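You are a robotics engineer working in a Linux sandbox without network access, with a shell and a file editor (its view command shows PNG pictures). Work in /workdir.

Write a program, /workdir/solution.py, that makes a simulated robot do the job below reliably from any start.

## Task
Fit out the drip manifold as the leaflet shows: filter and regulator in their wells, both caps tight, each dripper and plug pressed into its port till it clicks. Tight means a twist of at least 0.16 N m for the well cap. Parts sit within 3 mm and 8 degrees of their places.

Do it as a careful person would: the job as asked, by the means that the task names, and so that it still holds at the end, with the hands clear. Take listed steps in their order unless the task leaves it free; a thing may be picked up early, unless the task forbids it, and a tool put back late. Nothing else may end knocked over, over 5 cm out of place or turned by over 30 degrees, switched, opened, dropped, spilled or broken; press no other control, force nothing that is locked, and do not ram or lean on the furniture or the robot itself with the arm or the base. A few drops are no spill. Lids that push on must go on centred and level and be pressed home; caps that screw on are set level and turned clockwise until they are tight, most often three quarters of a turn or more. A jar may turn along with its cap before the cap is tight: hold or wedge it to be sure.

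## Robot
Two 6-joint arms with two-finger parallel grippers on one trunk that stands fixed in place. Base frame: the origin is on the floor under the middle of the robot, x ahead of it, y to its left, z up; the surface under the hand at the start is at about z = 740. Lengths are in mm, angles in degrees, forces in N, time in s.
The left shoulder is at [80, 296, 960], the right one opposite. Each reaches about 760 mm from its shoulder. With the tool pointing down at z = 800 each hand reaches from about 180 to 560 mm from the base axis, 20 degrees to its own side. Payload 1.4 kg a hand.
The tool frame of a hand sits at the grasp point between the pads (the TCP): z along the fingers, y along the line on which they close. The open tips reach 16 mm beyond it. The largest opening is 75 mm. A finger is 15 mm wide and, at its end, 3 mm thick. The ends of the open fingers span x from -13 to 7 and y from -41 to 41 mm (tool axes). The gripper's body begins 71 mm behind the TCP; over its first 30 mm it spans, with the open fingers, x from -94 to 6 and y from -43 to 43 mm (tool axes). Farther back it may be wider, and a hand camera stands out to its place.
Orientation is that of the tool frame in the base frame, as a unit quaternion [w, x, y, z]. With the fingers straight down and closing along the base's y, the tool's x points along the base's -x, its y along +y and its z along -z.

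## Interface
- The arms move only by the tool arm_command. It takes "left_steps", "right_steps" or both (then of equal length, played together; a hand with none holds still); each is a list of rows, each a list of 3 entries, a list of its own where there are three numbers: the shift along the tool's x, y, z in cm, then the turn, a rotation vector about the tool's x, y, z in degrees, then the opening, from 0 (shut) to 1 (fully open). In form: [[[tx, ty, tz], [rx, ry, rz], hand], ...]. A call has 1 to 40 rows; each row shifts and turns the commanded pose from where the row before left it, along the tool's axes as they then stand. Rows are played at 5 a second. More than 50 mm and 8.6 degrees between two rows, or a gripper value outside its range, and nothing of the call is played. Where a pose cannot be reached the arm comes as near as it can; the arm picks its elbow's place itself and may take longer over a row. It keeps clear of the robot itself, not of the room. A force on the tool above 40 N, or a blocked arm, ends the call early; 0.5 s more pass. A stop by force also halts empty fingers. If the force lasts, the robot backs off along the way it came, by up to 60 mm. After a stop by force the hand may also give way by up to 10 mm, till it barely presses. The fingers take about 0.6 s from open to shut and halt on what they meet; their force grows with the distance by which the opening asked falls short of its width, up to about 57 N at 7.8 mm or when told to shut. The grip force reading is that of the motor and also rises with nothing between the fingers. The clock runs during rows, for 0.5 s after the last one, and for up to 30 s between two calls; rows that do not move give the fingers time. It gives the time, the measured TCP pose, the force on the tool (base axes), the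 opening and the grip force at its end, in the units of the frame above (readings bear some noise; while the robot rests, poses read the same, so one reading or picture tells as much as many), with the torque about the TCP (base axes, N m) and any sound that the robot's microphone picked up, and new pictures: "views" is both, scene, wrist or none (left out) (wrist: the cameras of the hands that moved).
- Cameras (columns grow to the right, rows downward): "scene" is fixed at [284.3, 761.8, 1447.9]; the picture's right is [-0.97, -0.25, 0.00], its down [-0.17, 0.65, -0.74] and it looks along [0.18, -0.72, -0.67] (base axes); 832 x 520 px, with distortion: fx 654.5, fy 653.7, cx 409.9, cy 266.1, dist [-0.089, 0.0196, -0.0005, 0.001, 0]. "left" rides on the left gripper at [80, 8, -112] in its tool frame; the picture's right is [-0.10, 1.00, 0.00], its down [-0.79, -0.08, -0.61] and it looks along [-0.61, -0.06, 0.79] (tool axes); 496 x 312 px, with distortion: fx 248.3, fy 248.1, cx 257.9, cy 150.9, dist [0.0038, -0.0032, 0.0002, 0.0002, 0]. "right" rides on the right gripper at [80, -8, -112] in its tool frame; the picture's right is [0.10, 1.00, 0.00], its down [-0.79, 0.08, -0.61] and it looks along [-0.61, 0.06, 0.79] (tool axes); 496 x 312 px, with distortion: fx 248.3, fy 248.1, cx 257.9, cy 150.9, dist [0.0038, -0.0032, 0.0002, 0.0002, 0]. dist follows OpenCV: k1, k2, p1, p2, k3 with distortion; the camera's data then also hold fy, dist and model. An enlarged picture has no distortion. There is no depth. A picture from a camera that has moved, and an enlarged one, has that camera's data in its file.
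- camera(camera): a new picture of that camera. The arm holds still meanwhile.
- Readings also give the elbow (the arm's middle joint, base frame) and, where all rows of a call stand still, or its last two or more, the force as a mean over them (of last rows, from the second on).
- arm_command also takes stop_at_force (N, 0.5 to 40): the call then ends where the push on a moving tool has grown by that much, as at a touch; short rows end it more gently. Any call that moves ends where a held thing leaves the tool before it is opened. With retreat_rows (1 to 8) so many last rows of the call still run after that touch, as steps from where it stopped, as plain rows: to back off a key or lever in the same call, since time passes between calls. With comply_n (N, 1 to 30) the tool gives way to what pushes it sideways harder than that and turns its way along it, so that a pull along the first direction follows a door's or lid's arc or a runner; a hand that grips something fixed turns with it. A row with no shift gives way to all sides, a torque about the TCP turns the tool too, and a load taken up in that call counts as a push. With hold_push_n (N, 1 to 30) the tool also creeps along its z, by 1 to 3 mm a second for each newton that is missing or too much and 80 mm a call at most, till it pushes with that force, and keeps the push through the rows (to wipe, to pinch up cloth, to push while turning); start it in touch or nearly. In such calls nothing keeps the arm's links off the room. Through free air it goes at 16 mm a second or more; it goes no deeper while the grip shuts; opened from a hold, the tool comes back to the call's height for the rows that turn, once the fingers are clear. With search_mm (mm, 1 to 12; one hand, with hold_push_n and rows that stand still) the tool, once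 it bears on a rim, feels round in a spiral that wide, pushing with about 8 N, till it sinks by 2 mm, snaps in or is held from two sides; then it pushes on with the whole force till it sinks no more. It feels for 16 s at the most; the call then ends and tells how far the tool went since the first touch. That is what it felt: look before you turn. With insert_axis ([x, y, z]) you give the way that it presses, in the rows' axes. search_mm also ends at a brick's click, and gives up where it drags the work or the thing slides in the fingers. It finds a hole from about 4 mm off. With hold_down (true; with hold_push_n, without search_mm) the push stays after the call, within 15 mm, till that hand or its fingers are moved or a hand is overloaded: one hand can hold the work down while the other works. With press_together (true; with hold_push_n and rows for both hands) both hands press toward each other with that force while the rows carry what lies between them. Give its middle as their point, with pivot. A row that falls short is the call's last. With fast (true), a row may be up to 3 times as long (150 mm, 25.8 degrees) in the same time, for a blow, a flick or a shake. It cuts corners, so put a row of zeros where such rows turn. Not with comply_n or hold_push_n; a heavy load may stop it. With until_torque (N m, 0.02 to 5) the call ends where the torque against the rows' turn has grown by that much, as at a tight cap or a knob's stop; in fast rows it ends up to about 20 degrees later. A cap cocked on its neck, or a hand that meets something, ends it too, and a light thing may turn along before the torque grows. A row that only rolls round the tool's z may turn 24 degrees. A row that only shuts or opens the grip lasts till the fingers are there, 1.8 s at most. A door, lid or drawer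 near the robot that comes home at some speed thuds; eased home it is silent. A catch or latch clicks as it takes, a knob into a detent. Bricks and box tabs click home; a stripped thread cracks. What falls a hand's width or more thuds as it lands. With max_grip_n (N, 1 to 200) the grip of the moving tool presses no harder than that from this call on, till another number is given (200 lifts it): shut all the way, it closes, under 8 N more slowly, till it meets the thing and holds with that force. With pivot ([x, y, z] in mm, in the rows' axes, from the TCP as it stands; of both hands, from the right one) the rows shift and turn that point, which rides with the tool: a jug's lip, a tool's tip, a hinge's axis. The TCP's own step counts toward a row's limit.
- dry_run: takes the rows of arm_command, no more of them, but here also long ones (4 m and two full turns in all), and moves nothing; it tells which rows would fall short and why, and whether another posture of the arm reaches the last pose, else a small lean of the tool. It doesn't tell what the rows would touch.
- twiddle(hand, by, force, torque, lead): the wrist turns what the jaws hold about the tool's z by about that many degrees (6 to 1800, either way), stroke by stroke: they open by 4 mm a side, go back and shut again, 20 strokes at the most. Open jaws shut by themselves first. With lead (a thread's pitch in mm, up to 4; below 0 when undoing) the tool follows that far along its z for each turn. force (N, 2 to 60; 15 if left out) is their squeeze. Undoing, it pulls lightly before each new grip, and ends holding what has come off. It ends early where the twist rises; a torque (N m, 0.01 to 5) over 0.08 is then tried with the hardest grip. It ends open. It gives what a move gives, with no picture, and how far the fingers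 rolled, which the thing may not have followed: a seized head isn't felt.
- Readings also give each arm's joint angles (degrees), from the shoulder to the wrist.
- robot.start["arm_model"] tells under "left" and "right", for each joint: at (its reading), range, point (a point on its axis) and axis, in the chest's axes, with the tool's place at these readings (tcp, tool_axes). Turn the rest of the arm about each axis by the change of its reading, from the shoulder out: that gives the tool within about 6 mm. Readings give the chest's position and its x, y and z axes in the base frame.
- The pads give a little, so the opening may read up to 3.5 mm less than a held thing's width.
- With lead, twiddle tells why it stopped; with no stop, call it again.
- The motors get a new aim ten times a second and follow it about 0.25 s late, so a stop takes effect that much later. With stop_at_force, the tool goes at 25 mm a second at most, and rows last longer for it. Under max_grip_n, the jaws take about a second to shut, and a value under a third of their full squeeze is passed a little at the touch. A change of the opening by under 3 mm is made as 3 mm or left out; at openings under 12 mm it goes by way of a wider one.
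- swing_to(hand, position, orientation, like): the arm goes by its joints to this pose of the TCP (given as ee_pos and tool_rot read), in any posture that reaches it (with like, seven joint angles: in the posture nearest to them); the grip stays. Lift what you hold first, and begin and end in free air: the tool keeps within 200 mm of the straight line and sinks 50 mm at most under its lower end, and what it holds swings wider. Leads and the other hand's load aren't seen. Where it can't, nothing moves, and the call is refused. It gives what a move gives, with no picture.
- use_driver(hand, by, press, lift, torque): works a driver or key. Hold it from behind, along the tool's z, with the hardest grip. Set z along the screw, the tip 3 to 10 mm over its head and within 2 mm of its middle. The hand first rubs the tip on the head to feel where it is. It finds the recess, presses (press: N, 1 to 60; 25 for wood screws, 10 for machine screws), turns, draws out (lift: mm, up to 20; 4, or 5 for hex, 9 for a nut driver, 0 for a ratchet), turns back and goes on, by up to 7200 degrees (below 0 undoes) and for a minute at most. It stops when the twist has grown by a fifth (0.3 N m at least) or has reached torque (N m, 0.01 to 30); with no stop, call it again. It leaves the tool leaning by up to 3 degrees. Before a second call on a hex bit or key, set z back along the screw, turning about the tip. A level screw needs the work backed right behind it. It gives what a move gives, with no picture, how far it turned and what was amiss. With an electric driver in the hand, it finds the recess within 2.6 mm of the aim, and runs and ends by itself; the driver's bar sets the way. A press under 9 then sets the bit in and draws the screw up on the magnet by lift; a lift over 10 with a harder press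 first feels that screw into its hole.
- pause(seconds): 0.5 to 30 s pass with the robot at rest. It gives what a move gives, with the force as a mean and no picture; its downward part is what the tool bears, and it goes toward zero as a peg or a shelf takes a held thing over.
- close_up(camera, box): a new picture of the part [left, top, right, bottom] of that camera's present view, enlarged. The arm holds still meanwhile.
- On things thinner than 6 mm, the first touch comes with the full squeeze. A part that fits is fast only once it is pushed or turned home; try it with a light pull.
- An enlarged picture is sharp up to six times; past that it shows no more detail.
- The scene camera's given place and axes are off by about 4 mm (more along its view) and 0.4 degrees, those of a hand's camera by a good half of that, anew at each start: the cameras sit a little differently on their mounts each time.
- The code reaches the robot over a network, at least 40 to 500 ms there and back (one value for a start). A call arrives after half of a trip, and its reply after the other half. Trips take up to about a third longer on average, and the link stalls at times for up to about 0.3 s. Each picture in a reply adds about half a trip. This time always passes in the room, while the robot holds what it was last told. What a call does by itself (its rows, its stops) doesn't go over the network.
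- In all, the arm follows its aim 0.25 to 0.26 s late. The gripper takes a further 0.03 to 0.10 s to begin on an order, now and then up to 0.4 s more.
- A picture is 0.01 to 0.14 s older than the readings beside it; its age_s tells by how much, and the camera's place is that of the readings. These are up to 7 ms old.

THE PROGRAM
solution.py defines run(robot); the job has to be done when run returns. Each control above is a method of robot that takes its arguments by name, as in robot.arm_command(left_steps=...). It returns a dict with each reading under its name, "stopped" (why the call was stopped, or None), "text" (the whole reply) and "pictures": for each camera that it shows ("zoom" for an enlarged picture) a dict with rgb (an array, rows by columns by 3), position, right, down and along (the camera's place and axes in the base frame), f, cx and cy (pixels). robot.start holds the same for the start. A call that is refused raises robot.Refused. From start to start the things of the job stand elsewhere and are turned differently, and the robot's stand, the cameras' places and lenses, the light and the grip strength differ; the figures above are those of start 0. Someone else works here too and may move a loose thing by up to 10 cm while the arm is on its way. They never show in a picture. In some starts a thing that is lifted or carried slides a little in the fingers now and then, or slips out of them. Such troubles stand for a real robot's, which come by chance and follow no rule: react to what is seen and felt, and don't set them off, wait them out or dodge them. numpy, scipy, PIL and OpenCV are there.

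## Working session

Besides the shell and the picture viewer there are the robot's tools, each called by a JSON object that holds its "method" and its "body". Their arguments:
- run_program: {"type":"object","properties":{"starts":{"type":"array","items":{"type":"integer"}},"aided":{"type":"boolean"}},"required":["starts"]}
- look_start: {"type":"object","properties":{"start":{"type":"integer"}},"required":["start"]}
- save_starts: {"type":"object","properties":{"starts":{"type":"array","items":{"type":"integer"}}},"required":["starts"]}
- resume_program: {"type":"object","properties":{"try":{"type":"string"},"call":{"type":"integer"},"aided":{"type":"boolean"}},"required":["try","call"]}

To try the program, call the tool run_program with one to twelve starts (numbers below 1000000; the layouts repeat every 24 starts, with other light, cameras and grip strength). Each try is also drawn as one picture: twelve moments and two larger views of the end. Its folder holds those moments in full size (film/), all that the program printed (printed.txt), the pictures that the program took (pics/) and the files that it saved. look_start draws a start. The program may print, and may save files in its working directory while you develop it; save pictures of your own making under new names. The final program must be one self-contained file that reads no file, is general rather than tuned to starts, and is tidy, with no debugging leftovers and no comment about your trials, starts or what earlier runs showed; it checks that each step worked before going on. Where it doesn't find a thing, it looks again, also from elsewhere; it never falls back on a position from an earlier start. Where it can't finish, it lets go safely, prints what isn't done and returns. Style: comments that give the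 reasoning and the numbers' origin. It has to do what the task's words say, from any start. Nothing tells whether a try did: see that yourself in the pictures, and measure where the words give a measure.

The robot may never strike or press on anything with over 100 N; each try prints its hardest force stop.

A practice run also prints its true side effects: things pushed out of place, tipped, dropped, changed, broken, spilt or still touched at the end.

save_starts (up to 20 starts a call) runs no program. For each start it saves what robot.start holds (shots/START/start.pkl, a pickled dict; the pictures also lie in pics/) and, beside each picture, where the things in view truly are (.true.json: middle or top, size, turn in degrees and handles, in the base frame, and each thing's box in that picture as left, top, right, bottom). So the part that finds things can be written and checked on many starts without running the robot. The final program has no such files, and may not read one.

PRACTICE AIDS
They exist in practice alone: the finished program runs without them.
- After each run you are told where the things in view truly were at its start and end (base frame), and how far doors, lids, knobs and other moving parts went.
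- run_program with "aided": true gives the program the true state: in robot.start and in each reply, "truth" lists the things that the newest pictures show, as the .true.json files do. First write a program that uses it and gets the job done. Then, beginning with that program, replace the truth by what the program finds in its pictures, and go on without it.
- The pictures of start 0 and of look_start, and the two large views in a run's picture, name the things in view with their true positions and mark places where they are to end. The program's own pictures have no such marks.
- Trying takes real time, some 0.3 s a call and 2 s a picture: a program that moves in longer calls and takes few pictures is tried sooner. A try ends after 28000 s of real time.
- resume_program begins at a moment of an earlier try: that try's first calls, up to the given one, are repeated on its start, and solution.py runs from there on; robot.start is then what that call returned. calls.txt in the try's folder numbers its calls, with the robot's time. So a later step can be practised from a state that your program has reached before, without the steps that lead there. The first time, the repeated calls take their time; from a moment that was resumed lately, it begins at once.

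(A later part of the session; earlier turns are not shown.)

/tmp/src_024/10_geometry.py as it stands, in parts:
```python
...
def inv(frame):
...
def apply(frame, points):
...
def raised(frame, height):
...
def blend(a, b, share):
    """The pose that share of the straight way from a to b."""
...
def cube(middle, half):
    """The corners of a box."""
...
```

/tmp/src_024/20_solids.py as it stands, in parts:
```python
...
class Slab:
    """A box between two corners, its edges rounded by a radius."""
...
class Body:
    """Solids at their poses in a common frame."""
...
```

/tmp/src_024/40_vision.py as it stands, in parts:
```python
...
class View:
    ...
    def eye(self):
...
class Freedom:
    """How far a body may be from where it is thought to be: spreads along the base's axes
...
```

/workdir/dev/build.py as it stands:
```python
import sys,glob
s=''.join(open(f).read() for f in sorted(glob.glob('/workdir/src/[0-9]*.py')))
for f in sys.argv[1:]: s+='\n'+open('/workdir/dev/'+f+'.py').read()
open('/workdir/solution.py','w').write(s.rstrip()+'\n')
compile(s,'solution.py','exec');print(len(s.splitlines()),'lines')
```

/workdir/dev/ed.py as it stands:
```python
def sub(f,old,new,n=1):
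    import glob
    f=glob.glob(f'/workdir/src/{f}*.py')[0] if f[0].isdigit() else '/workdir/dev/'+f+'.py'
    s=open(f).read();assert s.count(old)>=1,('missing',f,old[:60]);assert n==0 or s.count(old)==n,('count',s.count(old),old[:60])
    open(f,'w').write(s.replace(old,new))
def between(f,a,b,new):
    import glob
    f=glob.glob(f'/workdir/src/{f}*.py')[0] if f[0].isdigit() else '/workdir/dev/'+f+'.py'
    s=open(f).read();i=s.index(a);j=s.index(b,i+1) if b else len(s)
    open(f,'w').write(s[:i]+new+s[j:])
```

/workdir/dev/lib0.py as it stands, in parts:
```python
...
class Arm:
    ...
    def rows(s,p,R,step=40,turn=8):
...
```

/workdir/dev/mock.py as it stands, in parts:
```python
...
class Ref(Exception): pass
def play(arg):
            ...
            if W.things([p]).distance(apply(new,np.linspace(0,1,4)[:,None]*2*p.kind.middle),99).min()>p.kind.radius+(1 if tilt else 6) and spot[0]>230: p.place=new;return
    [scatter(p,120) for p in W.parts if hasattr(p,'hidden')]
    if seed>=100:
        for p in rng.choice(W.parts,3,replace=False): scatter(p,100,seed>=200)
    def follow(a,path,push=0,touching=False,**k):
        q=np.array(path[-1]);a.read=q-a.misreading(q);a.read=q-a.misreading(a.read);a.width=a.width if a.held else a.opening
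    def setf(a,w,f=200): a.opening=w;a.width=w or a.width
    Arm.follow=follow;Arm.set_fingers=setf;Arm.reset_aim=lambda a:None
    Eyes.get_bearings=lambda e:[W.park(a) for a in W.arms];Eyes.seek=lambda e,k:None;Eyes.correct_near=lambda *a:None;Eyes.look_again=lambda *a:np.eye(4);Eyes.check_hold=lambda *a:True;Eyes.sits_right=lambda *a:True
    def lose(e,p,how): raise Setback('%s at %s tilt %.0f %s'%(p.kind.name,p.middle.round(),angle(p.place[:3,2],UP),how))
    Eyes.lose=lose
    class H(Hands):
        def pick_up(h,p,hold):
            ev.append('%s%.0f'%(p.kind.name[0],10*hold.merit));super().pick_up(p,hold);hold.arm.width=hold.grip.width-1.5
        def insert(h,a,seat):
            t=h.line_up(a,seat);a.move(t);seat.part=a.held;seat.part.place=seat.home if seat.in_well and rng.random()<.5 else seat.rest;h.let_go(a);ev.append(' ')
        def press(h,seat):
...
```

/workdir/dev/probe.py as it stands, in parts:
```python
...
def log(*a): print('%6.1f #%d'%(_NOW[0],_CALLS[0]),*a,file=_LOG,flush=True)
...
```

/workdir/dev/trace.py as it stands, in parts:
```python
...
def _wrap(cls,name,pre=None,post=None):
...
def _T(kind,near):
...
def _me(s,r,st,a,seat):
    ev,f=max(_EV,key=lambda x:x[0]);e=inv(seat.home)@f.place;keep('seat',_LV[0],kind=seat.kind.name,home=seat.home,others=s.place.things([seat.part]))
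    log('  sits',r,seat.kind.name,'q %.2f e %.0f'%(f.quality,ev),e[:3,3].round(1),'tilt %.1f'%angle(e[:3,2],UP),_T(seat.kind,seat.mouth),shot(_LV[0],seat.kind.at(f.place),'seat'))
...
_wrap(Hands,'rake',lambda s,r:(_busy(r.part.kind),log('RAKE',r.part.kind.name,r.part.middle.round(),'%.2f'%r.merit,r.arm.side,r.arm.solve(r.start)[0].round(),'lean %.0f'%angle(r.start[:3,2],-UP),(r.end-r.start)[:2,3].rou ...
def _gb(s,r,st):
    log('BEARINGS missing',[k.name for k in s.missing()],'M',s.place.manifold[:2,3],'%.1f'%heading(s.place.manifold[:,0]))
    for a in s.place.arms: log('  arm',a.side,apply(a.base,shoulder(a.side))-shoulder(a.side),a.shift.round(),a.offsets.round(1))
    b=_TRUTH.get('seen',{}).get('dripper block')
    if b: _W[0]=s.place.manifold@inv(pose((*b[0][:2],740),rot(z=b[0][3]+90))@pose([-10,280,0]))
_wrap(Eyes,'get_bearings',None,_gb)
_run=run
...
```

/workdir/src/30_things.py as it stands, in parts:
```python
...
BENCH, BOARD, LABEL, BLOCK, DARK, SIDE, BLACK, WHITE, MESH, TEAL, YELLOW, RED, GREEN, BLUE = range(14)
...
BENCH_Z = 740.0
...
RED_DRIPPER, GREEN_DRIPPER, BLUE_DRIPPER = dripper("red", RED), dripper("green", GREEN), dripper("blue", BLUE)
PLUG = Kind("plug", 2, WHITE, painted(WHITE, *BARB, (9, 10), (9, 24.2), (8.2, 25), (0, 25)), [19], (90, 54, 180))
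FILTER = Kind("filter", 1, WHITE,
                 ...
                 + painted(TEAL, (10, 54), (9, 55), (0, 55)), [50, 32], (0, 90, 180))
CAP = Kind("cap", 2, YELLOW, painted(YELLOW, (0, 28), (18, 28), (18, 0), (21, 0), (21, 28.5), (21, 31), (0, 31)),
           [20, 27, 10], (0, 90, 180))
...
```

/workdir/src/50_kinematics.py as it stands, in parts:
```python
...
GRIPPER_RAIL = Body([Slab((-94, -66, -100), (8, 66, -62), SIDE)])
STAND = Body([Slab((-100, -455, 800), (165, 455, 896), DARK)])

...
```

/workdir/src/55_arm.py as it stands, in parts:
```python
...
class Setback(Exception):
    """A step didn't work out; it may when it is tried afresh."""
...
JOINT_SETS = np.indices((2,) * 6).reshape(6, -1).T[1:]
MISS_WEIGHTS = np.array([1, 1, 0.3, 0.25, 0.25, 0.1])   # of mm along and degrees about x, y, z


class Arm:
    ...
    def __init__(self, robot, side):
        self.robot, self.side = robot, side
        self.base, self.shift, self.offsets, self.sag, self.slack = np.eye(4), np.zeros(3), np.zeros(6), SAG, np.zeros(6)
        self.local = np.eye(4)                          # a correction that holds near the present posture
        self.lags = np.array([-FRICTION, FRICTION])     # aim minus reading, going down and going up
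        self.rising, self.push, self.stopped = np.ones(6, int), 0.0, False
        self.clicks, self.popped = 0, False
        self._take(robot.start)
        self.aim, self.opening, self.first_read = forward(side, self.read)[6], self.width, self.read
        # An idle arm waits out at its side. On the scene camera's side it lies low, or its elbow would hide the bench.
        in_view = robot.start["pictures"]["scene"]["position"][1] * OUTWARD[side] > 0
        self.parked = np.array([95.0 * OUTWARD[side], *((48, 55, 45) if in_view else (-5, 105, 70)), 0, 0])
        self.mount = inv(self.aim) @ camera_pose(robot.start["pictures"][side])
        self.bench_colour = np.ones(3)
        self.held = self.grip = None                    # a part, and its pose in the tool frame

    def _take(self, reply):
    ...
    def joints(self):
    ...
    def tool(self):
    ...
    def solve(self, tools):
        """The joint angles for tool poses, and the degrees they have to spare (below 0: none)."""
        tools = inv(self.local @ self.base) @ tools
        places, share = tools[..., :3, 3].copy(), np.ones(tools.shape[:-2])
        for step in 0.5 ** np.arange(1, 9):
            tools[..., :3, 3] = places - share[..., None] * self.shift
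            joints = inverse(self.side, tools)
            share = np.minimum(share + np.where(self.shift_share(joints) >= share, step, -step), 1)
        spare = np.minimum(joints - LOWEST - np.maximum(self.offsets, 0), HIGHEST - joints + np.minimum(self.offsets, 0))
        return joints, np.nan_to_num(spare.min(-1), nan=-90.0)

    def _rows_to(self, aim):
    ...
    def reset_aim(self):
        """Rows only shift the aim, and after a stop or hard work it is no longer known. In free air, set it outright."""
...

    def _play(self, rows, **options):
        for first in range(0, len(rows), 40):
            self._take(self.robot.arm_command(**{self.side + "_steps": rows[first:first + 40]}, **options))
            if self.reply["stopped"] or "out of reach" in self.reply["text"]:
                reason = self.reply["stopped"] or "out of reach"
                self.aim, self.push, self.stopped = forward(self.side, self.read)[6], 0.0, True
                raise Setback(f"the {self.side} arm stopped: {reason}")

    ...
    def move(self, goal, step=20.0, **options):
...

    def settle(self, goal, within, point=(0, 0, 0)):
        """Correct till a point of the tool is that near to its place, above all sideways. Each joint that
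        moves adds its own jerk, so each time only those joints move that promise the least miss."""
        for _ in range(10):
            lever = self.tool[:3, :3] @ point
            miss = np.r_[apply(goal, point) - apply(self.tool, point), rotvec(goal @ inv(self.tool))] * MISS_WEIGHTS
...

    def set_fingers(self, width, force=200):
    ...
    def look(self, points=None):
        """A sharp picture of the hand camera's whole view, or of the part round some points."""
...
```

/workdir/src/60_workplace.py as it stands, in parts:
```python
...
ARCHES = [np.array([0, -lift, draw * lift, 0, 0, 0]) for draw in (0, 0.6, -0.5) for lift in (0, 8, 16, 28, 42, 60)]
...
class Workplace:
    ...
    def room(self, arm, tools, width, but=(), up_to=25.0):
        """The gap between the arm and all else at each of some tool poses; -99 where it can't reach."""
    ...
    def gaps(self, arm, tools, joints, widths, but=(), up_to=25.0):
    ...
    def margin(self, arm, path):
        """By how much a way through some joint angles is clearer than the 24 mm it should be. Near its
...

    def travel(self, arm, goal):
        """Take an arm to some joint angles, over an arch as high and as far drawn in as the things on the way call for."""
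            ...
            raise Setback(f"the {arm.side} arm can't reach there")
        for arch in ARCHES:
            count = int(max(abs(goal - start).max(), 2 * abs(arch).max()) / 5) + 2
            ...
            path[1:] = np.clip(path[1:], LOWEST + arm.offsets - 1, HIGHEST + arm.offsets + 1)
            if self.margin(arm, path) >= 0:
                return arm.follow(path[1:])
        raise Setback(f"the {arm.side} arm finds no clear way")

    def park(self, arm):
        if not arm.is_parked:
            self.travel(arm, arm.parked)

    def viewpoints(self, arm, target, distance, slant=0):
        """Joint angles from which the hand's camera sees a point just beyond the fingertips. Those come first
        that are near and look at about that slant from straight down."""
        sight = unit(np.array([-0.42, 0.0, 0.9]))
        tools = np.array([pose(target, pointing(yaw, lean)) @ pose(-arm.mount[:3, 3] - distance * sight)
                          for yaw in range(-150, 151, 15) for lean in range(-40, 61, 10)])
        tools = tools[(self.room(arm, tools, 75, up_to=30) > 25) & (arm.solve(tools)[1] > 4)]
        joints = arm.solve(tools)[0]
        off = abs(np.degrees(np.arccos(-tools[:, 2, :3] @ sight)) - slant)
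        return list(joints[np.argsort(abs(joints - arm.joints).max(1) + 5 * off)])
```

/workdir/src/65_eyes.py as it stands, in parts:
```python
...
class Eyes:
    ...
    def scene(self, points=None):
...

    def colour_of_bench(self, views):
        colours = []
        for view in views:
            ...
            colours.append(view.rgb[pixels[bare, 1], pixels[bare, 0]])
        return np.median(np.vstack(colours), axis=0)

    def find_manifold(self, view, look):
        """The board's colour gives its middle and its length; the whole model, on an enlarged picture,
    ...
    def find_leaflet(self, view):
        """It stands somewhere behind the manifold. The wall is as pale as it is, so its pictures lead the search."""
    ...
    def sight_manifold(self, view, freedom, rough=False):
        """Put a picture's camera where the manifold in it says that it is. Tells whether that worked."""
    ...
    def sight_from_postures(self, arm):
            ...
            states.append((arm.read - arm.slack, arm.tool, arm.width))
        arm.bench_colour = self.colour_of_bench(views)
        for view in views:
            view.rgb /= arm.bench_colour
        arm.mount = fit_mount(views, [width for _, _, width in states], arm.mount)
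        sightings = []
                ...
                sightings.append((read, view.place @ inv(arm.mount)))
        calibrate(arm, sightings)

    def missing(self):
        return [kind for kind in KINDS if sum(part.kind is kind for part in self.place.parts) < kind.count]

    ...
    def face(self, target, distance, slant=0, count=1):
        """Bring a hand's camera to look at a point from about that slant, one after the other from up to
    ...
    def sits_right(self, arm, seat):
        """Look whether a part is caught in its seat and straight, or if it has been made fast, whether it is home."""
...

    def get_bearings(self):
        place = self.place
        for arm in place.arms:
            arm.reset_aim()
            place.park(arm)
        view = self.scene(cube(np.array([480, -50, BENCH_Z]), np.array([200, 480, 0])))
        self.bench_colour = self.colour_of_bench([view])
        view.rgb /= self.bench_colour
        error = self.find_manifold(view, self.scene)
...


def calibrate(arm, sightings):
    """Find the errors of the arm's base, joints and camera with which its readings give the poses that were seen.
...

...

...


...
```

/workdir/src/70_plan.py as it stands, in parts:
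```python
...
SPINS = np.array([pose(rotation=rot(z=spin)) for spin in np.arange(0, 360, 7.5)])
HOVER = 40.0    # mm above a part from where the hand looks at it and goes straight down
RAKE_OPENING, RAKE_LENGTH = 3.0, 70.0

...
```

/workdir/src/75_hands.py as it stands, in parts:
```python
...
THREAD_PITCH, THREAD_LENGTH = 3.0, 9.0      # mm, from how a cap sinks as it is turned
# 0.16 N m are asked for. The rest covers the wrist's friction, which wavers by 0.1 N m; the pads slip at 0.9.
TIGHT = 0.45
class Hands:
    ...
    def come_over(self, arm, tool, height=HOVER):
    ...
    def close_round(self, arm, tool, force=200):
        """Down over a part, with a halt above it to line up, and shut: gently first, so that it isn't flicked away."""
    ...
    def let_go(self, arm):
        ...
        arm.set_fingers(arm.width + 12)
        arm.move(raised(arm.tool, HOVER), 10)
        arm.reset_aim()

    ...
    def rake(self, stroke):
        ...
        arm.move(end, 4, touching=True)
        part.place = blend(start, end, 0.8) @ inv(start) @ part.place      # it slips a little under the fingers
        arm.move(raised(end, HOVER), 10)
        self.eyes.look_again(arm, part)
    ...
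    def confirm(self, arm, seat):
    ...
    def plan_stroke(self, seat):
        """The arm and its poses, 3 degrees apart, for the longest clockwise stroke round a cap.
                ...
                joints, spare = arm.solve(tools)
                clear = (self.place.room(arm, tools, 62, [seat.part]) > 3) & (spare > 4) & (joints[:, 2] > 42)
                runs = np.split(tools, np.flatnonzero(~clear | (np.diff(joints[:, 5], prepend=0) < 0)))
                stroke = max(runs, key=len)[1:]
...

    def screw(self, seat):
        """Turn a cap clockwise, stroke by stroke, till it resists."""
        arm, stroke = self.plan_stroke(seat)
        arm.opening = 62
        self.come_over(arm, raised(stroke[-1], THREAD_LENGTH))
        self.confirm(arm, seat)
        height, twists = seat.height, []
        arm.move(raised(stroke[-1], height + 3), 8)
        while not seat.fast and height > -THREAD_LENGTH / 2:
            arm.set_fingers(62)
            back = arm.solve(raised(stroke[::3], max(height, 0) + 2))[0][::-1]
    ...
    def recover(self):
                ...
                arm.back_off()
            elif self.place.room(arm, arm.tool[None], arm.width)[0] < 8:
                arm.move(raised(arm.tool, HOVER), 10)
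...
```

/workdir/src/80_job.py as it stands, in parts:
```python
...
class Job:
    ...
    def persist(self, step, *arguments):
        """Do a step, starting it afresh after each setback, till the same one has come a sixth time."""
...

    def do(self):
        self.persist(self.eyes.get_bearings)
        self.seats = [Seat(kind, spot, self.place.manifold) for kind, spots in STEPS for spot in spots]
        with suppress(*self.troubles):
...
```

```bash
cd /workdir; cat > /tmp/e.py <<'EOF'
import sys;sys.path.insert(0,'dev')
from ed import *
# arm
sub('55',"""        self.clicks, self.popped = 0, False
""","""        self.clicks, self.popped = 0, False
        self.shunned = []                               # postures on the way to which it was stopped
""")
sub('55',"""        return joints, np.nan_to_num(spare.min(-1), nan=-90.0)
""","""        spare = np.min([spare.min(-1)] + [abs(joints - posture).max(-1) - 12 for posture in self.shunned], axis=0)
        return joints, np.nan_to_num(spare, nan=-90.0)
""")
sub('55',"""    def _play(self, rows, **options):
        for first in range(0, len(rows), 40):
            self._take(self.robot.arm_command(**{self.side + "_steps": rows[first:first + 40]}, **options))
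            if self.reply["stopped"] or "out of reach" in self.reply["text"]:
""","""    def _play(self, rows, **options):
        moves = np.abs([row[:2] for row in rows]).max() > 1e-3
        for first in range(0, len(rows), 40):
            self._take(self.robot.arm_command(**{self.side + "_steps": rows[first:first + 40]}, **options))
            if self.reply["stopped"] or moves and "out of reach" in self.reply["text"]:
""")
sub('55',"""    def settle(self""","""    def rise(self, height=HOVER):
        \"\"\"Straight up, or where that is out of reach, at the shoulder alone.\"\"\"
        if self.solve(raised(self.tool, height))[1] > -2:
            self.move(raised(self.tool, height), 10)
        else:
            self.follow([self.joints - up * self.sinking for up in np.linspace(0, height, 5)[1:]])

    def settle(self""")
sub('55',"""MISS_WEIGHTS = np.array([1, 1, 0.3, 0.25, 0.25, 0.1])   # of mm along and degrees about x, y, z
""","""MISS_WEIGHTS = np.array([1, 1, 0.3, 0.25, 0.25, 0.1])   # of mm along and degrees about x, y, z
HOVER = 40.0    # mm above a part from where the hand looks at it and goes straight down
""")
sub('70',"""HOVER = 40.0    # mm above a part from where the hand looks at it and goes straight down
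""","")
sub('75',"arm.move(raised(arm.tool, HOVER), 10)","arm.rise()",3)
sub('75',"arm.move(raised(end, HOVER), 10)","arm.rise()")
sub('75',"blend(start, end, 0.8) @ inv(start) @ part.place      # it slips a little under the fingers","blend(start, end, 0.5) @ inv(start) @ part.place      # it rolls or slips under the fingers")
sub('60',"""            if self.margin(arm, path) >= 0:
                return arm.follow(path[1:])
        raise Setback(f"the {arm.side} arm finds no clear way")
""","""            if self.margin(arm, path) >= 0:
                return path[1:]
        raise Setback(f"the {arm.side} arm finds no clear way")

    def travel(self, arm, goal):
        \"\"\"Take an arm to some joint angles, with the other one out of its way.\"\"\"
        for other in self.arms:
            if other is not arm and goal is not arm.parked:
                self.park(other)
        if np.isnan(goal).any():
            raise Setback(f"the {arm.side} arm can't reach there")
        arm.local = np.eye(4)
        try:
            arm.follow(self.way_to(arm, goal))
        except Setback:
            arm.shunned = arm.shunned[-3:] + [goal]
            raise
""")
between('60',"    def travel(self, arm, goal):","        for arch in ARCHES:","""    def way_to(self, arm, goal):
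        \"\"\"The way to some joint angles, over an arch as high and as far drawn in as the things in between call for.\"\"\"
        start = arm.joints
""")
sub('50',"STAND = Body([Slab((-100, -455, 800), (165, 455, 896), DARK)])","""# The beam that the arms stand on, and the housings of their shoulders.
STAND = Body([Slab((-100, -455, 800), (165, 455, 896), DARK)]
             + [Slab((0, y - 55, 896), (125, y + 55, 1010), DARK) for y in (-300, 300)])""")
sub('30',"(8.2, 25), (0, 25)), [19],","(8.2, 25), (0, 25)), [19, 14],")
sub('30',"(18, 0), (21, 0), (21, 28.5), (21, 31), (0, 31))","(18, 0), (20.85, 0), (20.85, 28.5), (20.85, 31), (0, 31))")
# caps
sub('75',"""                clear = (self.place.room(arm, tools, 62, [seat.part]) > 3) & (spare > 4) & (joints[:, 2] > 42)
""","""                clear = (self.place.room(arm, tools, ROUND_CAP, [seat.part]) > 3) & (spare > 4) & (joints[:, 2] > 42)
                clear &= arm.solve(raised(tools, THREAD_LENGTH + HOVER))[1] > 0
""")
sub('75',"""    def screw(self, seat):
        \"\"\"Turn a cap clockwise, stroke by stroke, till it resists.\"\"\"
        arm, stroke = self.plan_stroke(seat)
        arm.opening = 62
        self.come_over(arm, raised(stroke[-1], THREAD_LENGTH))
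        self.confirm(arm, seat)
""","""    def level_cap(self, arm, seat, stroke):
        \"\"\"A cap may perch on its neck's rim. Fingers that shut on it from two sides nudge it to the middle, where it drops.\"\"\"
        quarter = raised(stroke[-31:], THREAD_LENGTH + 2)
        for _ in range(4):
            if self.eyes.sits_right(arm, seat):
                return
            arm.move(quarter[-1], 8)
            for way in (quarter[::-3], quarter[::3]):
                arm.follow(arm.solve(way)[0])
                self.close_round(arm, way[-1], 10)
                arm.set_fingers(ROUND_CAP)
            arm.rise()
        self.confirm(arm, seat)

    def screw(self, seat):
        \"\"\"Turn a cap clockwise, stroke by stroke, till it resists.\"\"\"
        arm, stroke = self.plan_stroke(seat)
        if len(stroke) < 15:
            raise Setback("no hand can turn the cap")
        arm.opening = ROUND_CAP
        self.come_over(arm, raised(stroke[-1], THREAD_LENGTH))
        self.level_cap(arm, seat, stroke)
""")
sub('75',"arm.set_fingers(62)","arm.set_fingers(ROUND_CAP)")
sub('75',"# 0.16 N m are asked","ROUND_CAP = 62.0                            # an opening that clears a cap by 10 mm a side\n# 0.16 N m are asked")
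# bearings
between('65',"    def get_bearings(self):","def calibrate(","""    def find_fixtures(self):
        \"\"\"The manifold comes first, as all else is measured against it.\"\"\"
        place, middle = self.place, np.array([480, -50, BENCH_Z])
        for arm in place.arms:
            arm.reset_aim()
            place.park(arm)
        view = self.scene(cube(middle, np.array([200, 480, 0])))
        self.bench_colour = self.bench_colour * self.balance([view])
        error = self.find_manifold(view, self.scene)
        if error is None:
            error = self.find_manifold_by_hand(middle)
        self.scene_pose = error @ self.scene_pose
        self.find_leaflet(self.scene(apply(place.manifold, cube(np.array([300, 0, 130]), np.array([150, 380, 130])))))

    def find_manifold_by_hand(self, middle):
        \"\"\"Look for it from high up with the hands' cameras. Gives the motion that puts the scene camera right.\"\"\"
        for aside in (0, 200, -200):
            for arm in self.face(middle + (-50, aside, 0), 400):
                view = arm.look()
                arm.bench_colour = arm.bench_colour * self.balance([view])
                if self.find_manifold(view, arm.look) is not None:
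                    view = self.scene(cube(self.place.manifold[:3, 3], np.array([230, 230, 0])))
                    self.sight_manifold(view, Freedom(self.place.manifold[:3, 3], (25, 25, 4), (0.4, 0.4, 4)), rough=True)
                    return view.place @ inv(self.scene_pose)
        raise Setback("the manifold is nowhere to be seen")


""")
sub('65',"""    def colour_of_bench(self, views):
""","""    def balance(self, views):
        \"\"\"Divide one camera's pictures by the colour that the bare bench has in them, and give that colour.\"\"\"
""")
sub('65',"""        return np.median(np.vstack(colours), axis=0)
""","""        colour = np.median(np.vstack(colours), axis=0)
        for view in views:
            view.rgb /= colour
        return colour
""")
sub('65',"""        arm.bench_colour = self.colour_of_bench(views)
        for view in views:
            view.rgb /= arm.bench_colour
""","""        arm.bench_colour = arm.bench_colour * self.balance(views)
""")
sub('65',"""        calibrate(arm, sightings)
""","""        calibrate(arm, sightings)
        if len(sightings) < 3:
            raise Setback(f"the {arm.side} hand's camera hardly makes out the manifold")
""")
sub('80',"""        self.persist(self.eyes.get_bearings)
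""","""        self.get_bearings()
""")
sub('80',"""    def do(self):
""","""    def get_bearings(self):
        self.persist(self.eyes.find_fixtures)
        self.persist(self.eyes.survey)
        for arm in self.place.arms[::-1]:
            self.persist(self.eyes.sight_from_postures, arm)

    def do(self):
""")
sub('trace',"""def _gb(s,r,st):
""","""def _gb(s,r,st):
    s=s.eyes
""")
sub('trace',"_wrap(Eyes,'get_bearings',None,_gb)","""_wrap(Job,'get_bearings',None,_gb)
_DOWN=[None]
_wrap(Hands,'set_down',lambda s,a,g=None:_DOWN.__setitem__(0,a.held))
_wrap(Eyes,'look_again',lambda *a:_DOWN.__setitem__(0,None))
_wrap(Arm,'_play',None,lambda a,*x,**k:_DOWN[0] and a.tool[2,3]<810 and log('    sd w%.0f'%a.width,a.tool[:3,3].round(),_T(_DOWN[0].kind,a.tool[:3,3])))
_wrap(Hands,'level_cap')""")
sub('trace',"    ev,f=max(_EV,key","    if not _EV: return log('  sits: no sighting')\n    ev,f=max(_EV,key")
sub('mock',"Eyes.get_bearings=","Job.get_bearings=")
EOF
python /tmp/e.py; sed -n 1,60p src/40_vision.py; cd dev; export OMP_NUM_THREADS=1 OPENBLAS_NUM_THREADS=1; python mock.py 100 2 5 18 22
```

```text
# --------------------------------------------------------------------------------------
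# Vision: a model is laid on a picture first by its colours, then exactly by its edges.
# --------------------------------------------------------------------------------------

def camera_pose(picture):
    u, _, v = np.linalg.svd(np.c_[picture["right"], picture["down"], picture["along"]])
    return pose(picture["position"], u @ v)


def colour_features(rgb):
    total = rgb.sum(-1) + 0.15      # the constant keeps the grain in black from reading as colour
    return np.stack([np.log(total / 3), (rgb[..., 0] - rgb[..., 1]) / total,
                     (rgb[..., 1] - rgb[..., 2]) / total], -1)


class View:
    """A picture without distortion, the pose of its camera and what stands in front of it."""

    def __init__(self, picture, place, bench_colour, cover=Body()):
        self.rgb = cv2.GaussianBlur((picture["rgb"] / bench_colour).astype(np.float32), (0, 0), 0.7)
        self.f, self.centre = picture["f"], np.array([picture["cx"], picture["cy"]])
        self.size = np.array(self.rgb.shape[1::-1])
        self.place, self.cover, self._chances = place, cover, None
        self.shaded = False     # in the hand's shadow, white plastic may be darker than what is behind it

    @property
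    def eye(self):
        return self.place[:3, 3]

    @property
    def chances(self):
        """For each pixel, the chance of each paint."""
        if self._chances is None:
            off = (colour_features(self.rgb)[:, :, None] - PAINT_MEAN) / PAINT_SPREAD
            like = (1 + (off * off).sum(-1) / 8) ** -5.5
            for group in (ALIKE[:-1] == DARK, ALIKE[:-1] == WHITE):
                like[..., group] = like[..., group].max(-1, keepdims=True)
            total = like[..., np.unique(ALIKE)].sum(-1, keepdims=True)
            self._chances = like / (total + 2e-3)       # the constant is "none of them"
        return self._chances

    def project(self, points):
        local = apply(inv(self.place), points)
        return self.centre + self.f * local[..., :2] / np.maximum(local[..., 2:], 1.0)

    def rays(self, pixels):
        return unit(np.c_[(pixels - self.centre) / self.f, np.ones(len(pixels))]) @ self.place[:3, :3].T

    def scale(self, point):
        """Pixels to the millimetre at a point."""
        return self.f / np.maximum(apply(inv(self.place), point)[..., 2], 1.0)

    def shows(self, points, margin=3):
        pixels = self.project(points)
        inside = ((pixels > margin) & (pixels < self.size - 1 - margin)).all(1)
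        return inside & ~self.cover.hides(np.zeros(3), apply(inv(self.place), points))

    def grid(self, stride):
        u, v = np.meshgrid(np.arange(0, self.size[0], stride), np.arange(0, self.size[1], stride))
        return np.c_[u.ravel(), v.ravel()], u.shape
2/102 91s f8 r8 c8 [219] c8 [186] r6 r9r8 g8 g7 b6b8 b4b8 p7p6 p4p6  
5/105 85s f8 r8 c8 [219] c8 [183] r8 r8r8 g6 g5 b6 b7b8 p6p6 p4p6  
18/118 106s f8 r8 c8 [222] c8 [222] r7 r4r8 g9g8 g8g8 b7 Rb3b8 p4p6 Rp4p6  
22/122 49s f8 r8 c8 [222] c8 [222] r8 r6r8 g5 g9g8 b7 b4b8 p6 p5  
```

```bash
cd /workdir; cat > /tmp/e.py <<'EOF'
import sys;sys.path.insert(0,'dev')
from ed import *
sub('75',"self.place.room(arm, arm.tool[None], arm.width)[0] < 8","self.place.gaps(arm, arm.tool[None], arm.joints[None], np.array([arm.width]))[0] < 8")
EOF
python /tmp/e.py; python dev/build.py x0 probe trace; python -c "import solution"
```

```text
2270 lines
```

{"method": "run_program", "body": {"starts": [50,66,70,48,52,55,61,69], "aided": true}}

```text
start 50: the program ran to its end; ended at 346 s after 131 calls; force stops 0; side effects: none; picture: runs/026_start50/film.png
truly, at the start (base frame, mm): mesh filter middle [315.0, 261.0, 767.0], turned -33.0 degrees; pressure regulator middle [711.0, 261.0, 767.0], turned 127.0 degrees; well cap middle [591.0, 66.0, 756.0], turned -156.0 degrees; well cap middle [265.0, -15.0, 756.0], turned 12.0 degrees; red dripper middle [552.0, -440.0, 751.0], turned 133.0 degrees; blue dripper middle [557.0, -247.0, 751.0], turned -5.0 degrees; blanking plug middle [591.0, -45.0, 749.0], turned 75.0 degrees; green dripper middle [352.0, -44.0, 751.0], turned 79.0 degrees; green dripper middle [339.0, -347.0, 751.0], turned -31.0 degrees; blanking plug middle [602.0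, -106.0, 749.0], turned -128.0 degrees; red dripper middle [349.0, -91.0, 751.0], turned 56.0 degrees; blue dripper middle [594.0, -412.0, 751.0], turned -11.0 degrees; dripper block middle [490.0, -330.0, 749.0], turned -90.0 degrees
truly, at the end (base frame, mm): mesh filter middle [480.0, 66.0, 819.0], turned 108.0 degrees; pressure regulator middle [711.0, 261.0, 767.0], turned 127.0 degrees; well cap middle [591.0, 66.0, 756.0], turned -156.0 degrees; well cap middle [265.0, -15.0, 756.0], turned 12.0 degrees; red dripper middle [552.0, -440.0, 751.0], turned 133.0 degrees; blue dripper middle [557.0, -247.0, 751.0], turned -5.0 degrees; blanking plug middle [591.0, -45.0, 749.0], turned 75.0 degrees; green dripper middle [352.0, -44.0, 751.0], turned 79.0 degrees; green dripper middle [339.0, -347.0, 751.0], turned -31.0 degrees; blanking plug middle [317.0, -177.0, 749.0], turned -150.0 degrees; red dripper middle [349.0, -91.0, 751.0], turned 56.0 degrees; blue dripper middle [594.0, -412.0, 751.0], turned -11.0 degrees
Trying again: the filter doesn't seem to sit right
Trying again: the filter doesn't seem to sit right
Trying again: the filter doesn't seem to sit right
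Trying again: the filter doesn't seem to sit right
Trying again: the filter doesn't seem to sit right
Giving up: the filter doesn't seem to sit right
Not fitted: filter, regulator, cap, cap, red dripper, red dripper, green dripper, green dripper, blue dripper, blue dripper, plug, plug

start 66: the program ran to its end; ended at 1835 s after 974 calls; force stops 0; side effects: none; picture: runs/026_start66/film.png
truly, at the start (base frame, mm): mesh filter middle [298.0, 123.0, 767.0], turned -154.0 degrees; pressure regulator middle [470.0, 301.0, 767.0], turned 128.0 degrees; well cap middle [583.0, 308.0, 756.0], turned -66.0 degrees; well cap middle [292.0, 316.0, 756.0], turned 170.0 degrees; red dripper middle [624.0, -190.0, 751.0], turned -91.0 degrees; blue dripper middle [589.0, 86.0, 751.0], turned -34.0 degrees; blanking plug middle [454.0, -160.0, 749.0], turned 165.0 degrees; green dripper middle [349.0, -103.0, 751.0], turned -144.0 degrees; green dripper middle [592.0, -311.0, 751.0], turned -64.0 degrees; blanking plug middle [649.0, -33.0, 749.0], turned 83.0 degrees; red dripper middle [346.0, -218.0, 751.0], turned -177.0 degrees; blue dripper middle [364.0, -53.0, 751.0], turned -136.0 degrees; dripper block middle [490.0, -230.0, 749.0], turned -90.0 degrees
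truly, at the end (base frame, mm): mesh filter middle [479.0, 168.0, 793.0], turned -64.0 degrees; pressure regulator middle [479.0, 95.0, 793.0], turned 46.0 degrees; well cap middle [480.0, 95.0, 810.0], turned -122.0 degrees; well cap middle [480.0, 168.0, 810.0], turned 97.0 degrees; red dripper middle [506.0, -58.0, 796.0], turned -9.0 degrees; blue dripper middle [506.0, -102.0, 796.0], turned 177.0 degrees; blanking plug middle [454.0, -58.0, 793.0], turned -41.0 degrees; green dripper middle [454.0, -102.0, 796.0], turned -66.0 degrees; green dripper middle [506.0, 30.0, 796.0], turned -138.0 degrees; blanking plug middle [506.0, -14.0, 793.0], turned 56.0 degrees; red dripper middle [454.0, 30.0, 796.0], turned 149.0 degrees; blue dripper middle [454.0, -14.0, 796.0], turned -177.0 degrees
Trying again: a plug isn't where it was
Trying again: a red dripper isn't where it was
Trying again: a plug isn't where it was
All parts are fitted.

start 70: the program ran to its end; ended at 194 s after 62 calls; force stops 0; side effects: none; picture: runs/026_start70/film.png
truly, at the start (base frame, mm): mesh filter middle [466.0, -49.0, 767.0], turned 162.0 degrees; pressure regulator middle [427.0, -80.0, 767.0], turned -102.0 degrees; well cap middle [539.0, -179.0, 756.0], turned -3.0 degrees; well cap middle [726.0, -253.0, 756.0], turned 57.0 degrees; red dripper middle [117.0, -594.0, 751.0], turned -21.0 degrees; blue dripper middle [246.0, -448.0, 751.0], turned -30.0 degrees; blanking plug middle [233.0, -315.0, 749.0], turned 69.0 degrees; green dripper middle [304.0, -655.0, 751.0], turned 168.0 degrees; green dripper middle [81.0, -457.0, 751.0], turned 102.0 degrees; blanking plug middle [500.0, -469.0, 749.0], turned 49.0 degrees; red dripper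 middle [432.0, -446.0, 751.0], turned -76.0 degrees; blue dripper middle [412.0, -501.0, 751.0], turned -167.0 degrees; dripper block middle [219.0, -544.0, 749.0], turned -135.0 degrees; leaflet middle [674.0, -540.0, 873.0], turned -141.0 degrees
truly, at the end (base frame, mm): mesh filter middle [466.0, -49.0, 767.0], turned 162.0 degrees; pressure regulator middle [427.0, -80.0, 767.0], turned -102.0 degrees; well cap middle [539.0, -179.0, 756.0], turned -3.0 degrees; well cap middle [726.0, -253.0, 756.0], turned 57.0 degrees; red dripper middle [117.0, -594.0, 751.0], turned -21.0 degrees; blue dripper middle [246.0, -448.0, 751.0], turned -30.0 degrees; blanking plug middle [233.0, -315.0, 749.0], turned 69.0 degrees; green dripper middle [304.0, -655.0, 751.0], turned 168.0 degrees; green dripper middle [81.0, -457.0, 751.0], turned 102.0 degrees; blanking plug middle [500.0, -469.0, 749.0], turned 49.0 degrees; red dripper middle [432.0, -446.0, 751.0], turned -76.0 degrees; blue dripper middle [412.0, -501.0, 751.0], turned -167.0 degrees; dripper block middle [219.0, -544.0, 749.0], turned -135.0 degrees
Trying again: the plug lies otherwise than it seemed
Trying again: a plug isn't where it was
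Trying again: the right arm finds no clear way
Trying again: the right arm finds no clear way
Trying again: the right arm finds no clear way
Trying again: the right arm finds no clear way
Trying again: the right arm finds no clear way
Trying again: the right arm finds no clear way
Trying again: the right arm finds no clear way
Trying again: the right arm finds no clear way
Trying again: the right arm finds no clear way
Trying again: the right arm finds no clear way
Giving up: the right arm finds no clear way
Not fitted: filter, regulator, cap, cap, red dripper, red dripper, green dripper, green dripper, blue dripper, blue dripper, plug, plug

start 48: the program ran to its end; ended at 1857 s after 1020 calls; force stops 0; side effects: none; picture: runs/026_start48/film.png
truly, at the start (base frame, mm): mesh filter middle [575.0, 145.0, 767.0], turned -97.0 degrees; pressure regulator middle [356.0, 163.0, 767.0], turned 32.0 degrees; well cap middle [468.0, 322.0, 756.0], turned -88.0 degrees; well cap middle [294.0, 281.0, 756.0], turned -178.0 degrees; red dripper middle [347.0, 9.0, 751.0], turned -76.0 degrees; blue dripper middle [361.0, 77.0, 751.0], turned 54.0 degrees; blanking plug middle [398.0, -41.0, 749.0], turned -164.0 degrees; green dripper middle [349.0, -55.0, 751.0], turned 92.0 degrees; green dripper middle [640.0, -232.0, 751.0], turned 83.0 degrees; blanking plug middle [535.0, -101.0, 749.0], turned 74.0 degrees; red dripper middle [543.0, -279.0, 751.0], turned 90.0 degrees; blue dripper middle [623.0, -17.0, 751.0], turned -165.0 degrees; dripper block middle [490.0, -180.0, 749.0], turned -90.0 degrees
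truly, at the end (base frame, mm): mesh filter middle [480.0, 218.0, 794.0], turned -134.0 degrees; pressure regulator middle [480.0, 146.0, 793.0], turned 95.0 degrees; well cap middle [480.0, 218.0, 810.0], turned -29.0 degrees; well cap middle [480.0, 145.0, 810.0], turned -148.0 degrees; red dripper middle [506.0, -8.0, 796.0], turned -71.0 degrees; blue dripper middle [454.0, 36.0, 796.0], turned -150.0 degrees; blanking plug middle [454.0, -8.0, 793.0], turned 161.0 degrees; green dripper middle [454.0, -52.0, 796.0], turned 179.0 degrees; green dripper middle [506.0, 80.0, 796.0], turned -150.0 degrees; blanking plug middle [506.0, 36.0, 793.0], turned 170.0 degrees; red dripper middle [454.0, 80.0, 796.0], turned -177.0 degrees; blue dripper middle [506.0, -52.0, 796.0], turned 172.0 degrees
Trying again: a filter isn't where it was
All parts are fitted.

start 52: the program ran to its end; ended at 1674 s after 922 calls; force stops 0; side effects: none; picture: runs/026_start52/film.png
truly, at the start (base frame, mm): mesh filter middle [522.0, -43.0, 767.0], turned 45.0 degrees; pressure regulator middle [648.0, -52.0, 767.0], turned -112.0 degrees; well cap middle [570.0, -386.0, 756.0], turned -83.0 degrees; well cap middle [409.0, -190.0, 756.0], turned -104.0 degrees; red dripper middle [320.0, -625.0, 751.0], turned -175.0 degrees; blue dripper middle [146.0, -519.0, 751.0], turned -122.0 degrees; blanking plug middle [313.0, -186.0, 749.0], turned -142.0 degrees; green dripper middle [212.0, -633.0, 751.0], turned 114.0 degrees; green dripper middle [232.0, -328.0, 751.0], turned -62.0 degrees; blanking plug middle [459.0, -467.0, 749.0], turned 137.0 degrees; red dripper middle [399.0, -587.0, 751.0], turned 110.0 degrees; blue dripper middle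 [328.0, -471.0, 751.0], turned 114.0 degrees; dripper block middle [255.0, -509.0, 749.0], turned -135.0 degrees
truly, at the end (base frame, mm): mesh filter middle [529.0, -220.0, 793.0], turned 81.0 degrees; well cap middle [529.0, -221.0, 810.0], turned -122.0 degrees; well cap middle [477.0, -272.0, 810.0], turned -58.0 degrees; red dripper middle [387.0, -399.0, 796.0], turned -136.0 degrees; blue dripper middle [356.0, -430.0, 796.0], turned -156.0 degrees; blanking plug middle [351.0, -362.0, 793.0], turned 119.0 degrees; green dripper middle [320.0, -393.0, 796.0], turned -116.0 degrees; green dripper middle [450.0, -337.0, 796.0], turned 147.0 degrees; blanking plug middle [419.0, -368.0, 793.0], turned -128.0 degrees; red dripper middle [413.0, -300.0, 796.0], turned 120.0 degrees; blue dripper middle [382.0, -331.0, 796.0], turned 118.0 degrees; dripper block middle [255.0, -509.0, 749.0], turned -135.0 degrees
All parts are fitted.

start 55: the program ran to its end; ended at 2038 s after 1026 calls; force stops 0; side effects: none; picture: runs/026_start55/film.png
truly, at the start (base frame, mm): mesh filter middle [449.0, 330.0, 767.0], turned -82.0 degrees; pressure regulator middle [443.0, 488.0, 767.0], turned -34.0 degrees; well cap middle [424.0, 253.0, 756.0], turned 140.0 degrees; well cap middle [357.0, 352.0, 756.0], turned -178.0 degrees; red dripper middle [326.0, -45.0, 751.0], turned -62.0 degrees; blue dripper middle [451.0, -323.0, 751.0], turned 156.0 degrees; blanking plug middle [660.0, 24.0, 749.0], turned -52.0 degrees; green dripper middle [588.0, -10.0, 751.0], turned 176.0 degrees; green dripper middle [595.0, -54.0, 751.0], turned 138.0 degrees; blanking plug middle [622.0, -117.0, 749.0], turned -155.0 degrees; red dripper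 middle [333.0, -218.0, 751.0], turned 54.0 degrees; blue dripper middle [372.0, -16.0, 751.0], turned 65.0 degrees; dripper block middle [490.0, -230.0, 749.0], turned -90.0 degrees
truly, at the end (base frame, mm): mesh filter middle [481.0, 168.0, 794.0], turned -159.0 degrees; pressure regulator middle [480.0, 95.0, 793.0], turned -40.0 degrees; well cap middle [480.0, 168.0, 810.0], turned -179.0 degrees; well cap middle [480.0, 95.0, 810.0], turned 80.0 degrees; red dripper middle [506.0, -58.0, 796.0], turned -178.0 degrees; blue dripper middle [506.0, -102.0, 796.0], turned -81.0 degrees; blanking plug middle [454.0, -58.0, 793.0], turned -147.0 degrees; green dripper middle [506.0, 30.0, 796.0], turned 176.0 degrees; green dripper middle [454.0, -102.0, 796.0], turned -161.0 degrees; blanking plug middle [506.0, -14.0, 793.0], turned 159.0 degrees; red dripper middle [454.0, 30.0, 796.0], turned -167.0 degrees; blue dripper middle [454.0, -14.0, 796.0], turned -155.0 degrees
Trying again: the green dripper lies otherwise than it seemed
Trying again: a plug isn't where it was
Trying again: the plug lies otherwise than it seemed
All parts are fitted.

start 61: the program ran to its end; ended at 2671 s after 1196 calls; force stops 0; side effects: none; picture: runs/026_start61/film.png
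truly, at the start (base frame, mm): mesh filter middle [641.0, 283.0, 767.0], turned 27.0 degrees; pressure regulator middle [380.0, 393.0, 767.0], turned 116.0 degrees; well cap middle [292.0, 220.0, 756.0], turned 89.0 degrees; well cap middle [371.0, 319.0, 756.0], turned 49.0 degrees; red dripper middle [329.0, 91.0, 751.0], turned -33.0 degrees; blue dripper middle [417.0, -290.0, 751.0], turned 104.0 degrees; blanking plug middle [682.0, -47.0, 749.0], turned 155.0 degrees; green dripper middle [492.0, -280.0, 751.0], turned -9.0 degrees; green dripper middle [581.0, 4.0, 751.0], turned 94.0 degrees; blanking plug middle [335.0, -212.0, 749.0], turned 99.0 degrees; red dripper middle [624.0, -188.0, 751.0], turned 52.0 degrees; blue dripper middle [392.0, 89.0, 751.0], turned -60.0 degrees; dripper block middle [490.0, -180.0, 749.0], turned -90.0 degrees
truly, at the end (base frame, mm): mesh filter middle [481.0, 218.0, 793.0], turned 62.0 degrees; pressure regulator middle [480.0, 145.0, 793.0], turned 147.0 degrees; well cap middle [480.0, 145.0, 810.0], turned 172.0 degrees; well cap middle [480.0, 218.0, 810.0], turned 102.0 degrees; red dripper middle [454.0, 80.0, 796.0], turned 149.0 degrees; blue dripper middle [506.0, -52.0, 796.0], turned 179.0 degrees; blanking plug middle [613.0, -55.0, 749.0], turned -143.0 degrees; green dripper middle [506.0, 80.0, 796.0], turned -180.0 degrees; green dripper middle [454.0, -52.0, 796.0], turned -142.0 degrees; blanking plug middle [335.0, -212.0, 749.0], turned 99.0 degrees; red dripper middle [506.0, -8.0, 796.0], turned -176.0 degrees; blue dripper middle [116.0, 352.0, 753.0], turned 74.0 degrees
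Trying again: the blue dripper lies otherwise than it seemed
Trying again: a blue dripper isn't where it was
Trying again: a blue dripper isn't where it was
Trying again: no blue dripper is to be seen
Trying again: no blue dripper is to be seen
Trying again: no blue dripper is to be seen
Trying again: no blue dripper is to be seen
Trying again: no blue dripper is to be seen
Giving up: no blue dripper is to be seen
Not fitted: blue dripper, plug, plug

start 69: the program ran to its end; ended at 2010 s after 1084 calls; force stops 0; side effects: none; picture: runs/026_start69/film.png
truly, at the start (base frame, mm): mesh filter middle [337.0, 314.0, 767.0], turned 20.0 degrees; pressure regulator middle [642.0, 135.0, 767.0], turned 131.0 degrees; well cap middle [654.0, 22.0, 756.0], turned 156.0 degrees; well cap middle [280.0, 29.0, 756.0], turned 36.0 degrees; red dripper middle [349.0, -123.0, 751.0], turned -109.0 degrees; blue dripper middle [594.0, -249.0, 751.0], turned 96.0 degrees; blanking plug middle [204.0, -366.0, 749.0], turned 163.0 degrees; green dripper middle [376.0, -29.0, 751.0], turned 41.0 degrees; green dripper middle [634.0, -292.0, 751.0], turned 146.0 degrees; blanking plug middle [747.0, -338.0, 749.0], turned -119.0 degrees; red dripper middle [529.0, -294.0, 753.0], turned -150.0 degrees; blue dripper middle [605.0, -180.0, 751.0], turned -159.0 degrees; dripper block middle [490.0, -380.0, 749.0], turned -90.0 degrees
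truly, at the end (base frame, mm): mesh filter middle [481.0, 17.0, 793.0], turned -100.0 degrees; pressure regulator middle [480.0, -55.0, 793.0], turned 102.0 degrees; well cap middle [480.0, 18.0, 810.0], turned -174.0 degrees; well cap middle [480.0, -55.0, 810.0], turned -44.0 degrees; red dripper middle [454.0, -120.0, 796.0], turned 145.0 degrees; blue dripper middle [506.0, -252.0, 796.0], turned -163.0 degrees; blanking plug middle [506.0, -164.0, 793.0], turned 173.0 degrees; green dripper middle [506.0, -120.0, 796.0], turned -171.0 degrees; green dripper middle [454.0, -252.0, 796.0], turned -163.0 degrees; blanking plug middle [454.0, -208.0, 793.0], turned 35.0 degrees; red dripper middle [506.0, -208.0, 796.0], turned 78.0 degrees; blue dripper middle [454.0, -164.0, 796.0], turned 59.0 degrees
Trying again: a plug isn't where it was
Trying again: a blue dripper isn't where it was
All parts are fitted.
```

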